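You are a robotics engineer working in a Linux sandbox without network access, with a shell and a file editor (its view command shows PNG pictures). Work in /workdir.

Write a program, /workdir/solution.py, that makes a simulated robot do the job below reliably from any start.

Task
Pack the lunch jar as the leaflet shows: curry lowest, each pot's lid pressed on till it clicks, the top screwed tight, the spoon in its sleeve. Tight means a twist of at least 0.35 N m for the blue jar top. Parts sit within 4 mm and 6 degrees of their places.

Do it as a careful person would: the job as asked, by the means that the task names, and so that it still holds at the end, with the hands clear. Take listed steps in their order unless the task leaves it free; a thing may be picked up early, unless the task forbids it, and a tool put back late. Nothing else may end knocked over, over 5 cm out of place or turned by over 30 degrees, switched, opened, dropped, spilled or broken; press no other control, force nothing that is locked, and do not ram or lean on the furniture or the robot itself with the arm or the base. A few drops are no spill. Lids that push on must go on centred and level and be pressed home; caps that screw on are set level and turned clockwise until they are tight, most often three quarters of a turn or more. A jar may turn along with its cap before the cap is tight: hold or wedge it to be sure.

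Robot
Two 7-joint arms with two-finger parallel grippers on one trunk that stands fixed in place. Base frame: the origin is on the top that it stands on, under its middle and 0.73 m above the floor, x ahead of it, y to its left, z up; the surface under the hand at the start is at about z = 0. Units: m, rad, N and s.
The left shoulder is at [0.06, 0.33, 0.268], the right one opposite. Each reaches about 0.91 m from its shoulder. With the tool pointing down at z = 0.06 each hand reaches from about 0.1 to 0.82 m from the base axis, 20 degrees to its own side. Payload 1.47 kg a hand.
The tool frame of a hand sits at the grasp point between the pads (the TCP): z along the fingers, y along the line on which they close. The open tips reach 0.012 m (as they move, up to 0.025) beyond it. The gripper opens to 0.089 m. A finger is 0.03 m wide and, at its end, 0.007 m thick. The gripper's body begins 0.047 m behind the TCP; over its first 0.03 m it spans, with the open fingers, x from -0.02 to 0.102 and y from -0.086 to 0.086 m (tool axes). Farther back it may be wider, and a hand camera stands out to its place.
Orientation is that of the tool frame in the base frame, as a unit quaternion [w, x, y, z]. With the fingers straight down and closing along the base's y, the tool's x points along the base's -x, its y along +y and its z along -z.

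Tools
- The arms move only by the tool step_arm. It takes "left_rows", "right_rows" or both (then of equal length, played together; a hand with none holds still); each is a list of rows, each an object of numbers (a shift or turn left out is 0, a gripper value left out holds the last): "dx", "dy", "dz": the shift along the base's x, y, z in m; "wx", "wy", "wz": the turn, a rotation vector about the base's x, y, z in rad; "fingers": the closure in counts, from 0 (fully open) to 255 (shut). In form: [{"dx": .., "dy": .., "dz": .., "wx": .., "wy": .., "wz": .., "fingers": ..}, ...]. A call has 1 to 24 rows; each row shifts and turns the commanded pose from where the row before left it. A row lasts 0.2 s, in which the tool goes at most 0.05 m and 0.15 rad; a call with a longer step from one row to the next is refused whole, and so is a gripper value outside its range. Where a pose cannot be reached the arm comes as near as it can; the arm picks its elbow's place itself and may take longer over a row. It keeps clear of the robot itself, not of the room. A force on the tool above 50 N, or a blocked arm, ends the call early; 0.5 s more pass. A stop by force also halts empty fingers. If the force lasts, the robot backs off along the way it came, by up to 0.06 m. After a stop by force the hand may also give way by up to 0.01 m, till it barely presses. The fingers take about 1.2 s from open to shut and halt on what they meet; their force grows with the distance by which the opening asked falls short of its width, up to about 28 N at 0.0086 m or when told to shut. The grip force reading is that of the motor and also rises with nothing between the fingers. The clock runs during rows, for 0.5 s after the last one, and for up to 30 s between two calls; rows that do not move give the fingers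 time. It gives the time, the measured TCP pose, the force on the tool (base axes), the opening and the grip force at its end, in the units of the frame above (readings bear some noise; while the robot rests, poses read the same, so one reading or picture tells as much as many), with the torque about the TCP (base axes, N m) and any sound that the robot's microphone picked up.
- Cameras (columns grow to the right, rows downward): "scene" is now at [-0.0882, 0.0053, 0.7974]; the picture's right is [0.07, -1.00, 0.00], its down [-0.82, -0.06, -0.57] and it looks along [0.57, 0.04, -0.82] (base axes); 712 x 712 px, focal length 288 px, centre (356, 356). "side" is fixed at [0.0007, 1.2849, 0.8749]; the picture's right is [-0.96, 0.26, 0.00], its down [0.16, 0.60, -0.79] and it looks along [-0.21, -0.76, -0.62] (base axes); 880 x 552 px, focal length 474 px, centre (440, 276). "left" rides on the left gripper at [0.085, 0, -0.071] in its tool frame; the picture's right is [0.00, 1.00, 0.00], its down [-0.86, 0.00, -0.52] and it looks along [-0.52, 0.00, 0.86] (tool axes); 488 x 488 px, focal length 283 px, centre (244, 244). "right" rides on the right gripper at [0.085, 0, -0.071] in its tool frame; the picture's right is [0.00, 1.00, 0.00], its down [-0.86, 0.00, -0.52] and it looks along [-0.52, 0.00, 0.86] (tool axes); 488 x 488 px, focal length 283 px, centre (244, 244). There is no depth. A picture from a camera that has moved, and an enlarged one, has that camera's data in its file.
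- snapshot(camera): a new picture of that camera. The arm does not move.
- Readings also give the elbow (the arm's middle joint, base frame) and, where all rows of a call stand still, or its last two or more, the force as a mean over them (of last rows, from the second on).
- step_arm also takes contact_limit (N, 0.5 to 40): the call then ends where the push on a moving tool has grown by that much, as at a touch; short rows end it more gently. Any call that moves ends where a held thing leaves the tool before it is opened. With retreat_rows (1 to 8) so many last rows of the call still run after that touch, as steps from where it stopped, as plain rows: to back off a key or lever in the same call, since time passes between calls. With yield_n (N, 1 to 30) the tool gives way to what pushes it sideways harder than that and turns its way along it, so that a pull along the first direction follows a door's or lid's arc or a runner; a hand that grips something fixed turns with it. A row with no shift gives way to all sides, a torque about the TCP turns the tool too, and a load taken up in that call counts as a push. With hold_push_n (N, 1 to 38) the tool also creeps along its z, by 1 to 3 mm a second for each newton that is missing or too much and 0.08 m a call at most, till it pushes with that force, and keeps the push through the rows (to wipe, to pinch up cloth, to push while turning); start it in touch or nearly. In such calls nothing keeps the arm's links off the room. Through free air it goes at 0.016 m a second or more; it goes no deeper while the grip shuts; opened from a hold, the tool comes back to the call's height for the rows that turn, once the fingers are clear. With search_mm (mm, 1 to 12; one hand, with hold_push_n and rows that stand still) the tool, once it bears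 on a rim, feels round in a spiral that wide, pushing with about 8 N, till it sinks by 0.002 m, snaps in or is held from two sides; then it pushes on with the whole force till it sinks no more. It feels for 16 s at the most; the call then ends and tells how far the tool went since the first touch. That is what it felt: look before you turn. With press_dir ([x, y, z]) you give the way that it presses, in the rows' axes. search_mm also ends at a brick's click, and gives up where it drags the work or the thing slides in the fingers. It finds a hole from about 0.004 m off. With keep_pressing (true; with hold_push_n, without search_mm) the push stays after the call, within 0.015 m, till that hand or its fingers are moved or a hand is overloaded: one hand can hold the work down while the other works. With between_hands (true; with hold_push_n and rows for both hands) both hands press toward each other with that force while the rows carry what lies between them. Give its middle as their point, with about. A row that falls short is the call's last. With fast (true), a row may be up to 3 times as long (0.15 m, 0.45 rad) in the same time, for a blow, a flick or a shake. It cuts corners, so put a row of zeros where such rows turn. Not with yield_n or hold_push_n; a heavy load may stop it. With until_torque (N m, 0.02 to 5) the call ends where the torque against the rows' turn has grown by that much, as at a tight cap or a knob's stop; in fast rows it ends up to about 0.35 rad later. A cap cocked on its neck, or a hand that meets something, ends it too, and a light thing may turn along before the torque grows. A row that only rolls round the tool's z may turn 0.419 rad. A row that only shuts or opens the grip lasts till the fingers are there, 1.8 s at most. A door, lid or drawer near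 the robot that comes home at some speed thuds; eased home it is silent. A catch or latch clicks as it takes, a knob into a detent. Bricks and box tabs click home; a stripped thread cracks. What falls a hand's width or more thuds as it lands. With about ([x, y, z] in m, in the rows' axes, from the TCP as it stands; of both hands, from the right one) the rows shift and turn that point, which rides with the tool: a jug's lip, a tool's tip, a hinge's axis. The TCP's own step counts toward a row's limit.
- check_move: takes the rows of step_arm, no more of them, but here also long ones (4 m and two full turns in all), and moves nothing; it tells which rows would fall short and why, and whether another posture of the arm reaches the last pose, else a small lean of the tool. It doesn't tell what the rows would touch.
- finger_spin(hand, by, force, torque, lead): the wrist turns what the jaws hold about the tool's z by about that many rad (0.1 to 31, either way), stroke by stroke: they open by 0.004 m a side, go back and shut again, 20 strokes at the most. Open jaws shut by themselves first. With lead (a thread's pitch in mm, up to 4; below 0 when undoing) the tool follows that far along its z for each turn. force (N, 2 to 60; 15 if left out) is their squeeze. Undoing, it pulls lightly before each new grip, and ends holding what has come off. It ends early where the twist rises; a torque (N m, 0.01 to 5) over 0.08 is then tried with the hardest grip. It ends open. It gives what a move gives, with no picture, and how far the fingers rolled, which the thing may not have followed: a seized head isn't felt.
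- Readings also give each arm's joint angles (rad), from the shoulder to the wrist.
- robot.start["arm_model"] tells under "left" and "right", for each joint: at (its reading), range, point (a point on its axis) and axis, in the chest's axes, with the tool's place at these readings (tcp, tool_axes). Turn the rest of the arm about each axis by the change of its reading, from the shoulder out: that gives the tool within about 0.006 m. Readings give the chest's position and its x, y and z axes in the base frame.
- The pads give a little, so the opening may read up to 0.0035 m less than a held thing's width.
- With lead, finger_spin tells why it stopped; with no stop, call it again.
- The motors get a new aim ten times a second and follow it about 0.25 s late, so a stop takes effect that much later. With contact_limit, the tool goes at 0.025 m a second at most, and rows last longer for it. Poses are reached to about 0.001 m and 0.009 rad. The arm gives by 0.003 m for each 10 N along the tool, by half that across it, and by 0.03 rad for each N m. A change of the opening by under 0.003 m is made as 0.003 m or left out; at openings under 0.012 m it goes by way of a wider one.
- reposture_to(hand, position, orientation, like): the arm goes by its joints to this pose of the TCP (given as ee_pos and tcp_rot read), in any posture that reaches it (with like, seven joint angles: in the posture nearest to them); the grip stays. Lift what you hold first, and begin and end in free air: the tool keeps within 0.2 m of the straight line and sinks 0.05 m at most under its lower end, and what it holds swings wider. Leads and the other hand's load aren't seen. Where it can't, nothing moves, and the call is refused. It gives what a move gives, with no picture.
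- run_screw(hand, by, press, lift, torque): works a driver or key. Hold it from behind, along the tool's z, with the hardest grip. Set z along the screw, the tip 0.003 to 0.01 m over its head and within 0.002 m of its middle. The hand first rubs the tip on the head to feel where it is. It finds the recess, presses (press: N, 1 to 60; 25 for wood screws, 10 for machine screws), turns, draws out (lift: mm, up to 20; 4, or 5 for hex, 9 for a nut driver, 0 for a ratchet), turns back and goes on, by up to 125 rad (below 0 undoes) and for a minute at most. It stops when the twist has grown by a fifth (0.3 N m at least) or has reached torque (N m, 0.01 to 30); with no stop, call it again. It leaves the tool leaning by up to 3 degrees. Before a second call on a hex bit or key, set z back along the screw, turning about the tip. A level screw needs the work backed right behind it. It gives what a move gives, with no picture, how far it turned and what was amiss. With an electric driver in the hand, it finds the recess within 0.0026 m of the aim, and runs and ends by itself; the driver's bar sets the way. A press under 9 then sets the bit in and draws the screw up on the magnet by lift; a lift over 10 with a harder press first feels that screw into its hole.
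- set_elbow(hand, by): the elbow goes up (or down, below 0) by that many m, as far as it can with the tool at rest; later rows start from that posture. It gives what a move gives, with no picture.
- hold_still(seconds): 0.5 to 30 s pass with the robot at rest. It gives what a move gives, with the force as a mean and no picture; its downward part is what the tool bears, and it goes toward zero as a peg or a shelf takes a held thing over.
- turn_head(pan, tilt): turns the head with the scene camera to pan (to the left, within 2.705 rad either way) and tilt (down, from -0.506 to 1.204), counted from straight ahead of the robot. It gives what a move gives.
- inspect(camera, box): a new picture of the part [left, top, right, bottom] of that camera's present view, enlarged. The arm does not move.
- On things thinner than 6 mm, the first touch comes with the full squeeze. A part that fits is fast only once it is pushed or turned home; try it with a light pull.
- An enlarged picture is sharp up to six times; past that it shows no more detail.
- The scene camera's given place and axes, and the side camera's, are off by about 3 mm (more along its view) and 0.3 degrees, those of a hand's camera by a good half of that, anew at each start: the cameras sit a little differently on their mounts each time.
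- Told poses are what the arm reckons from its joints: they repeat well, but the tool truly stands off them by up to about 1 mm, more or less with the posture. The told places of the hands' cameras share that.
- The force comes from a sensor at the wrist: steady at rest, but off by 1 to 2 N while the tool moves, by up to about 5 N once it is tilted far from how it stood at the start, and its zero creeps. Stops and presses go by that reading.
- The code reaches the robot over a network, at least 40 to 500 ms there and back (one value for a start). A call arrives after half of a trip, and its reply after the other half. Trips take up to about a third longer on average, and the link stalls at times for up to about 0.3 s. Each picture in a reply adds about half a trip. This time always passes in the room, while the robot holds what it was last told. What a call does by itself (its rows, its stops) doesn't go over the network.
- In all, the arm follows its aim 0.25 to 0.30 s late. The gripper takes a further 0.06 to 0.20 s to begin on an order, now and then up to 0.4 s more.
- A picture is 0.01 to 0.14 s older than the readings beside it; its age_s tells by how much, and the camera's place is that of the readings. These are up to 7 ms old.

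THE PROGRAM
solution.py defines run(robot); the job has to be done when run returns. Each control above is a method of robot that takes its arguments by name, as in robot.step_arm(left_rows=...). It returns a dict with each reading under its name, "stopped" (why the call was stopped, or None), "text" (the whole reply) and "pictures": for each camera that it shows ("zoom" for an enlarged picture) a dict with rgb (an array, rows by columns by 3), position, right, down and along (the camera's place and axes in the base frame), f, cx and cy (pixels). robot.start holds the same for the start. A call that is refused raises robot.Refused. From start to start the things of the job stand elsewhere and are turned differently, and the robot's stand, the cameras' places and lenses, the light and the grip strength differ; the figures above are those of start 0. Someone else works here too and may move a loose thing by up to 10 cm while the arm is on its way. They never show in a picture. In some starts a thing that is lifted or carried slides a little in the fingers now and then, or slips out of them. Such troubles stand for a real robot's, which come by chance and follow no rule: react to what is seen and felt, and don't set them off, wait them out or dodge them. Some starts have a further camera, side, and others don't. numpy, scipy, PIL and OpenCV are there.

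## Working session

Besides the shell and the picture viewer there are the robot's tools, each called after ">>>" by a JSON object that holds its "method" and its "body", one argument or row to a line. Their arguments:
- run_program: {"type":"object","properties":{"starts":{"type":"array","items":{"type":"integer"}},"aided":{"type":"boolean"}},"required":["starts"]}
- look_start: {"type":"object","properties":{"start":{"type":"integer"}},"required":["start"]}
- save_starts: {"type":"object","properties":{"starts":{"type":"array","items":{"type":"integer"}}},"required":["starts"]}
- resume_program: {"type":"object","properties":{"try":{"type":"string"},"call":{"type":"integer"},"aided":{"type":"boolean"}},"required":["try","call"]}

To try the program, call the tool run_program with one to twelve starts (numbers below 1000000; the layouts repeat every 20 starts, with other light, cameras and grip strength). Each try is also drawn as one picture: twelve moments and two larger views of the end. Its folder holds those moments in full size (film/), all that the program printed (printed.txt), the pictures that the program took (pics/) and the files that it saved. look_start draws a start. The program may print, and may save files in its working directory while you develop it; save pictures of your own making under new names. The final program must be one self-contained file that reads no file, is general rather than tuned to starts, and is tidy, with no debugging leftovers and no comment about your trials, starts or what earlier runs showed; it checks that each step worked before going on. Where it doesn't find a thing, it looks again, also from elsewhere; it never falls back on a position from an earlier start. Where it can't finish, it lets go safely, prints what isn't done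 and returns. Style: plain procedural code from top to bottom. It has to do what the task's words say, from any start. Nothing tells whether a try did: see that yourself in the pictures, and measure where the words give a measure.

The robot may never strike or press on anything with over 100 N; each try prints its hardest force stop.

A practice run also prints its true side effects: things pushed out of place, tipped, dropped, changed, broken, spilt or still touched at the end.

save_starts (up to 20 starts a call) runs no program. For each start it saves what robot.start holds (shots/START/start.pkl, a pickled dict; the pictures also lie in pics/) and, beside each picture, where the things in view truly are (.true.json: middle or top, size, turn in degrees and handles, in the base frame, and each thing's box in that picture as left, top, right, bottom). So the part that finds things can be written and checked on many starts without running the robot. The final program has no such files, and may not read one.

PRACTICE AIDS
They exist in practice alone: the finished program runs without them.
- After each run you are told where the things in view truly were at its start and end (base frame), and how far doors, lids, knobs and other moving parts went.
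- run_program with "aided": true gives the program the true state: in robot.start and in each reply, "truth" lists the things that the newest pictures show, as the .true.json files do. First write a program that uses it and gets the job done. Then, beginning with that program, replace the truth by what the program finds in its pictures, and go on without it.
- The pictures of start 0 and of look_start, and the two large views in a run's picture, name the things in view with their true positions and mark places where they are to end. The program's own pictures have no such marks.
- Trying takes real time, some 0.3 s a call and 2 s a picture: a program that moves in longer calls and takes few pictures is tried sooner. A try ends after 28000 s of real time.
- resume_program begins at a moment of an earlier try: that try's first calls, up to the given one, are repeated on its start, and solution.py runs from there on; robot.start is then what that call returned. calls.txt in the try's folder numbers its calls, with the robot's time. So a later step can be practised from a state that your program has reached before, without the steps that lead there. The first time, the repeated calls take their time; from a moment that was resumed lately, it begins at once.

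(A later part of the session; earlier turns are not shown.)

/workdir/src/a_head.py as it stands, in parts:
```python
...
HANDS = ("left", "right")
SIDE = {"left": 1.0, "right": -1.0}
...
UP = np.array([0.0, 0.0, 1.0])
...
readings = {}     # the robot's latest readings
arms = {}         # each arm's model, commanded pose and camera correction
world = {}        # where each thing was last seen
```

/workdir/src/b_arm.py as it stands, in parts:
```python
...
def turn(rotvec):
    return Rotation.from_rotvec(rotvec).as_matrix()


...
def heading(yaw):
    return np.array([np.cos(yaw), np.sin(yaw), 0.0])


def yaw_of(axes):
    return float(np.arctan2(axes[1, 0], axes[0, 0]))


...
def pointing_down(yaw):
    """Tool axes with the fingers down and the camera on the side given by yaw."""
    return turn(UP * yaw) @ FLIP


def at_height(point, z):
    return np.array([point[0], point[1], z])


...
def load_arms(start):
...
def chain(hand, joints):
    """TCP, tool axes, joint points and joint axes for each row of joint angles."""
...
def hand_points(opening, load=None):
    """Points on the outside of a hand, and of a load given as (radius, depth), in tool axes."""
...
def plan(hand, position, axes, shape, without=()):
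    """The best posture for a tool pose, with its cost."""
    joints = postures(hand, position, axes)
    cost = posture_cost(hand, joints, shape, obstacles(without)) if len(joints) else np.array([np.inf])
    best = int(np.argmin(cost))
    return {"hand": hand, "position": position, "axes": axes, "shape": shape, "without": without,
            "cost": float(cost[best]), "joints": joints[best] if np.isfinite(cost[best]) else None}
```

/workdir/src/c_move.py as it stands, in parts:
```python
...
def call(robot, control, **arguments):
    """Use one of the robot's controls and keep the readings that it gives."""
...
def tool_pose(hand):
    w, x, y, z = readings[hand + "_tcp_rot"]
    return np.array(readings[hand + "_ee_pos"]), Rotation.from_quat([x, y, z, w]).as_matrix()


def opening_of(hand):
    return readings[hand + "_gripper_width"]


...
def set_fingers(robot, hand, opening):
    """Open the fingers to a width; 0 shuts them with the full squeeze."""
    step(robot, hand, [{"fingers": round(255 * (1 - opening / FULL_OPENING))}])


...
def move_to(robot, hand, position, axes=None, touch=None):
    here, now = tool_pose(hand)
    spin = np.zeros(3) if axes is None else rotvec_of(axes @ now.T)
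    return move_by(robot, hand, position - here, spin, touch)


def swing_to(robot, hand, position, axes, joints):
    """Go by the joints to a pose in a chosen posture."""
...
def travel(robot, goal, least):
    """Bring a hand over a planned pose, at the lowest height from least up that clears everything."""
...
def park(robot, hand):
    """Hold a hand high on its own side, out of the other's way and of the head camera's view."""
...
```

```bash
cd /workdir && cat > src/run_collect.py <<'EOF'
def outline(name,t): return [(t['p'],t['r'])]
import pickle
def run(robot):
    readings.update(robot.start); load_arms(robot.start); D=[]; T={}
    def merge(r):
        for t in r.get('truth') or []:
            if 'size' in t: T[t['name']]=t
    merge(robot.start)
    def keep(tag,r,hand=None):
        merge(r)
        D.append(dict(tag=tag,pic=list(r['pictures'].values())[0],truth=dict(T),hand=hand,pose=tool_pose(hand) if hand else None,opening=opening_of(hand) if hand else None))
    for h in HANDS: park(robot,h); print(h,readings['time_s'],readings[h+'_joint angles'])
    call(robot,'turn_head',pan=0.0,tilt=1.1)
    r=call(robot,'snapshot',camera='scene'); keep('scene',r); p=r['pictures']['scene']
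    X=np.array([[x,y,0.02] for x in (0.1,0.58) for y in (-0.5,0.52)])-p['position']
    u=p['cx']+p['f']*(X@p['right'])/(X@p['along']); v=p['cy']+p['f']*(X@p['down'])/(X@p['along'])
    keep('survey',call(robot,'inspect',camera='scene',box=[int(u.min()),int(v.min()),int(u.max()),int(v.max())]))
    print(sorted(T))
    world['board']={'back':(T['beech board']['centre'][0] if 'beech board' in T else T['lunch spoon']['centre'][0]-0.065)+0.15}
    for n,t in T.items():
        if 'pot' in n or n in('lunch jar','blue jar top','lunch spoon'):
            world[n]={'p':np.array([*t['centre'][:2],t['foot_top_z'][1]]),'r':t['size'][0]/2 if 'spoon' not in n else 0.02}
    J=T['lunch jar']; ya=np.radians(J['yaw']); jc=np.array(J['centre'])-0.007*heading(ya)
    todo={h:[] for h in HANDS}
    for n,t in list(T.items()):
        if n not in world or n=='lunch jar': continue
        c=[]
        for h in HANDS:
            for y in ((np.radians(t['yaw']),np.radians(t['yaw'])+np.pi) if 'lid' in n else (np.radians(t['yaw']),) if 'spoon' in n else np.arange(0.3,6.2,1.0)):
                for lean in (0,0.14):
                    near=arms['left' if t['centre'][1]>0 else 'right']['point'][0]; o=at_height(t['centre']-near,0); o/=np.linalg.norm(o)
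                    R=turn(np.cross(UP,o)*lean)@pointing_down(y)
                    g=plan(h,world[n]['p']+UP*0.02,R,hand_points(0.034),('',n)); g['cost']+=30*lean; c.append(g)
        g=min(c,key=lambda g:g['cost'])
        if np.isfinite(g['cost']): todo[g['hand']].append((n,g))
        else: print('no plan',n)
    for h in HANDS:
        set_fingers(robot,h,0.034)
        g=plan(h,at_height(jc,0.22),pointing_down(-SIDE[h]*0.8),hand_points(0.034))
        q=g['joints'].copy()
        for q7 in (-2.1,0,2.1):
            q[6]=q7; tcp,tool,_,_=chain(h,q[None]); swing_to(robot,h,g['position'],pointing_down(yaw_of(tool[0])),q)
            print('jar',readings['time_s'],(tool_pose(h)[0]-g['position']).round(4),(np.array(readings[h+'_joint angles'])-q).round(2))
            keep('lunch jar',call(robot,'snapshot',camera=h),h)
        for n,g in todo[h]:
            try:
                travel(robot,g,0.22)
                print(n,h,round(g['cost'],1),readings['time_s'],readings[h+'_elbow'],robot.check_move(**{h+'_rows':[dict(dz=g['position'][2]-tool_pose(h)[0][2])]})['text'])
                move_to(robot,h,at_height(g['position'],g['position'][2]+(0.09 if 'spoon' not in n else 0.03)))
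                keep(n,call(robot,'snapshot',camera=h),h)
            except RuntimeError as e: print(n,e)
        park(robot,h)
    pickle.dump(D,open('data.pkl','wb'))
EOF
cat src/a_head.py src/b_arm.py src/c_move.py src/run_collect.py > solution.py; python -c "import solution"; cat shots/0/pics/000_scene.true.json | head -c 2500
```

```text
{"time_s": 0.0, "things": [{"name": "lunch jar", "centre": [0.265, -0.007, 0.064], "size": [0.118, 0.104, 0.104], "yaw": -90.0, "tilt": 0, "foot_top_z": [0.012, 0.116], "box": [348, 379, 391, 428]}, {"name": "yellow curry pot", "centre": [0.235, 0.125, 0.032], "size": [0.09, 0.09, 0.04], "yaw": -90.0, "tilt": 0, "foot_top_z": [0.012, 0.052], "box": [305, 398, 338, 433]}, {"name": "green rice pot", "centre": [0.355, 0.134, 0.03], "size": [0.09, 0.09, 0.036], "yaw": 89.0, "tilt": 0, "foot_top_z": [0.012, 0.048], "box": [309, 363, 339, 394]}, {"name": "red relish pot", "centre": [0.235, -0.145, 0.025], "size": [0.09, 0.09, 0.026], "yaw": -90.0, "tilt": 0, "foot_top_z": [0.012, 0.038], "box": [401, 406, 435, 440]}, {"name": "lunch spoon", "centre": [0.365, -0.264, 0.076], "size": [0.007, 0.034, 0.128], "yaw": -90.0, "tilt": 0, "foot_top_z": [0.012, 0.14], "box": [456, 362, 468, 385]}, {"name": "yellow pot lid", "centre": [0.235, 0.25, 0.019], "size": [0.09, 0.09, 0.014], "yaw": -90.0, "tilt": 0, "foot_top_z": [0.012, 0.026], "box": [263, 399, 295, 429]}, {"name": "green pot lid", "centre": [0.371, 0.268, 0.019], "size": [0.09, 0.09, 0.014], "yaw": 39.0, "tilt": 0, "foot_top_z": [0.012, 0.026], "box": [268, 360, 298, 386]}, {"name": "red pot lid", "centre": [0.235, -0.268, 0.019], "size": [0.09, 0.09, 0.014], "yaw": -90.0, "tilt": 0, "foot_top_z": [0.012, 0.026], "box": [445, 411, 478, 442]}, {"name": "blue jar top", "centre": [0.379,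 -0.156, 0.039], "size": [0.106, 0.106, 0.053], "yaw": 175.0, "tilt": 0, "foot_top_z": [0.012, 0.065], "box": [401, 361, 438, 396]}, {"name": "lunch jar leaflet", "centre": [0.567, 0.284, 0.133], "size": [0.42, 0.193, 0.265], "yaw": -92.0, "tilt": 0, "foot_top_z": [0.0, 0.265], "box": [212, 253, 353, 356]}, {"name": "hand mill leaflet", "centre": [0.577, -0.22, 0.133], "size": [0.42, 0.193, 0.265], "yaw": -90.0, "tilt": 0, "foot_top_z": [0.0, 0.265], "box": [373, 260, 526, 361]}, {"name": "beech board", "centre": [0.3, 0.0, 0.021], "size": [0.66, 0.26, 0.042], "yaw": -90.0, "tilt": 0, "foot_top_z": [0.0, 0.042], "box": [247, 358, 486, 453]}]}
```

>>> {"method": "run_program", "body": {
  "starts": [9,10],
  "aided": true
}}

```text
start 9: the program ran to its end; ended at 86 s after 61 calls; force stops 0; side effects: none; picture: runs/014_start9/film.png
truly, at the start (base frame, m): lunch jar middle [0.265, 0.093, 0.064], turned -90.0 degrees; yellow curry pot middle [0.235, 0.225, 0.032], turned -90.0 degrees; green rice pot middle [0.4, 0.202, 0.03], turned -145.0 degrees; red relish pot middle [0.235, -0.045, 0.025], turned -90.0 degrees; lunch spoon middle [0.365, -0.164, 0.076], turned -90.0 degrees; yellow pot lid middle [0.201, 0.408, 0.019], turned -54.0 degrees; green pot lid middle [0.341, 0.417, 0.019], turned -61.0 degrees; red pot lid middle [0.272, -0.182, 0.019], turned -69.0 degrees; blue jar top middle [0.365, -0.045, 0.039], turned -90.0 degrees; hand mill leaflet middle [0.577, -0.12, 0.133], turned -90.0 degrees; beech board middle [0.3, 0.1, 0.021], turned -90.0 degrees; teal t-shirt middle [0.121, 0.84, 0.022], its own corners (two of the hem, then the upper outer ends) [[0.071, 0.817, 0.003], [0.125, 0.846, 0.002], [0.154, 0.778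, 0.001], [0.078, 0.955, 0.002]], the middle of its top edge [0.167, 0.875, 0.002], 22% lying open
truly, at the end (base frame, m): lunch jar middle [0.265, 0.093, 0.064], turned -90.0 degrees; yellow curry pot middle [0.235, 0.225, 0.032], turned -90.0 degrees; green rice pot middle [0.4, 0.202, 0.03], turned -145.0 degrees; red relish pot middle [0.235, -0.045, 0.025], turned -90.0 degrees; lunch spoon middle [0.365, -0.164, 0.076], turned -90.0 degrees; yellow pot lid middle [0.201, 0.408, 0.019], turned -54.0 degrees; green pot lid middle [0.341, 0.417, 0.019], turned -61.0 degrees; red pot lid middle [0.272, -0.182, 0.019], turned -69.0 degrees; blue jar top middle [0.365, -0.045, 0.039], turned -90.0 degrees
left 4.8 [-0.007, -0.379, 0.002, 1.541, 0.003, 1.977, -1.576]
right 6.7 [0.012, -0.38, -0.01, 1.545, 0.0, 1.976, -1.569]
['beech board', 'blue jar top', 'green pot lid', 'green rice pot', 'hand mill leaflet', 'lunch jar', 'lunch spoon', 'red pot lid', 'red relish pot', 'yellow curry pot', 'yellow pot lid']
jar 13.2 [-0.0006  0.      0.0002] [ 0.  0.  0. -0. -0.  0.  0.]
jar 16.5 [ 0.0002 -0.0002 -0.0003] [-0.02  0.    0.02  0.    0.01 -0.   -0.01]
jar 19.8 [ 0.0004  0.     -0.0004] [-0.07 -0.    0.06  0.    0.04 -0.   -0.04]
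red relish pot left 0.0 24.2 [0.0611, 0.3292, 0.566] every row is in reach
lunch spoon left 0.0 28.9 [0.1451, 0.197, 0.5199] every row is in reach
yellow pot lid left 6.6 34.1 [-0.1801, 0.4701, 0.3761] every row is in reach
green pot lid left 0.1 39.2 [-0.058, 0.293, 0.5389] every row is in reach
red pot lid left 2.1 46.0 [0.114, 0.2082, 0.534] every row is in reach
jar 57.8 [ 0.0004 -0.001   0.0007] [-0.15  0.    0.15 -0.   -0.    0.    0.  ]
jar 61.9 [-0.0001  0.0003 -0.0001] [-0.16  0.    0.16 -0.   -0.    0.    0.  ]
jar 65.2 [ 0.0004 -0.0006  0.    ] [-0.17 -0.    0.17  0.   -0.   -0.    0.  ]
yellow curry pot right 1.2 68.5 [0.1281, -0.185, 0.5189] every row is in reach
green rice pot right 0.0 73.4 [0.171, -0.158, 0.484] every row is in reach
blue jar top right 0.0 79.6 [0.0629, -0.3271, 0.566] every row is in reach

start 10: the program ran to its end; ended at 82 s after 61 calls; force stops 0; side effects: none; picture: runs/014_start10/film.png
truly, at the start (base frame, m): lunch jar middle [0.342, -0.048, 0.064], turned -87.0 degrees; yellow curry pot middle [0.283, 0.092, 0.032], turned -89.0 degrees; green rice pot middle [0.413, 0.094, 0.03], turned -89.0 degrees; red relish pot middle [0.287, -0.178, 0.025], turned -89.0 degrees; lunch spoon middle [0.418, -0.296, 0.076], turned -89.0 degrees; yellow pot lid middle [0.282, 0.217, 0.019], turned -89.0 degrees; green pot lid middle [0.432, 0.249, 0.019], turned 108.0 degrees; red pot lid middle [0.216, -0.301, 0.017], turned -121.0 degrees; blue jar top middle [0.417, -0.176, 0.039], turned -89.0 degrees; lunch jar leaflet middle [0.611, 0.186, 0.133], turned -92.0 degrees; beech board middle [0.35, -0.032, 0.021], turned -89.0 degrees; hand mill leaflet middle [0.627, -0.27, 0.133], turned -90.0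 degrees
truly, at the end (base frame, m): lunch jar middle [0.342, -0.048, 0.064], turned -87.0 degrees; yellow curry pot middle [0.283, 0.092, 0.032], turned -89.0 degrees; green rice pot middle [0.413, 0.094, 0.03], turned -89.0 degrees; red relish pot middle [0.287, -0.178, 0.025], turned -89.0 degrees; lunch spoon middle [0.418, -0.296, 0.076], turned -89.0 degrees; yellow pot lid middle [0.282, 0.217, 0.019], turned -89.0 degrees; green pot lid middle [0.432, 0.249, 0.019], turned 108.0 degrees; red pot lid middle [0.216, -0.301, 0.017], turned -121.0 degrees; blue jar top middle [0.417, -0.176, 0.039], turned -89.0 degrees
left 1.9 [0.017, -0.38, -0.012, 1.541, -0.002, 1.979, -1.567]
right 4.0 [0.014, -0.377, -0.009, 1.538, -0.003, 1.983, -1.566]
['beech board', 'blue jar top', 'green pot lid', 'green rice pot', 'hand mill leaflet', 'lunch jar', 'lunch jar leaflet', 'lunch spoon', 'red pot lid', 'red relish pot', 'yellow curry pot', 'yellow pot lid']
jar 10.3 [-0.0003 -0.0005 -0.0002] [-0.13  0.    0.13 -0.   -0.    0.    0.01]
jar 13.8 [ 0.0001  0.0005 -0.0001] [-0.17 -0.    0.17  0.   -0.   -0.    0.  ]
jar 17.2 [-0.0001  0.0003  0.0002] [-0.2 -0.   0.2  0.   0.  -0.  -0. ]
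red relish pot left 0.0 21.6 [0.1191, 0.2071, 0.532] every row is in reach
red pot lid left 1.7 26.6 [0.1329, 0.1172, 0.4629] every row is in reach
jar 36.5 [-0.0004  0.0006 -0.0004] [-0.01 -0.    0.02  0.    0.   -0.   -0.  ]
jar 39.9 [ 0.0002 -0.0003  0.0002] [ 0.    0.   -0.   -0.   -0.    0.    0.01]
jar 43.4 [-0.      0.0001 -0.0002] [-0.07 -0.    0.07  0.    0.02 -0.   -0.01]
yellow curry pot right 0.0 46.0 [0.092, -0.2749, 0.559] every row is in reach
green rice pot right 0.0 51.3 [0.147, -0.232, 0.535] every row is in reach
lunch spoon right 0.1 57.9 [0.005, -0.3349, 0.5608] every row is in reach
yellow pot lid right 0.0 63.6 [0.124, -0.1748, 0.5138] every row is in reach
green pot lid right 0.0 69.3 [0.2051, -0.1039, 0.3961] every row is in reach
blue jar top right 0.2 76.2 [0.0369, -0.3409, 0.5649] every row is in reach
```

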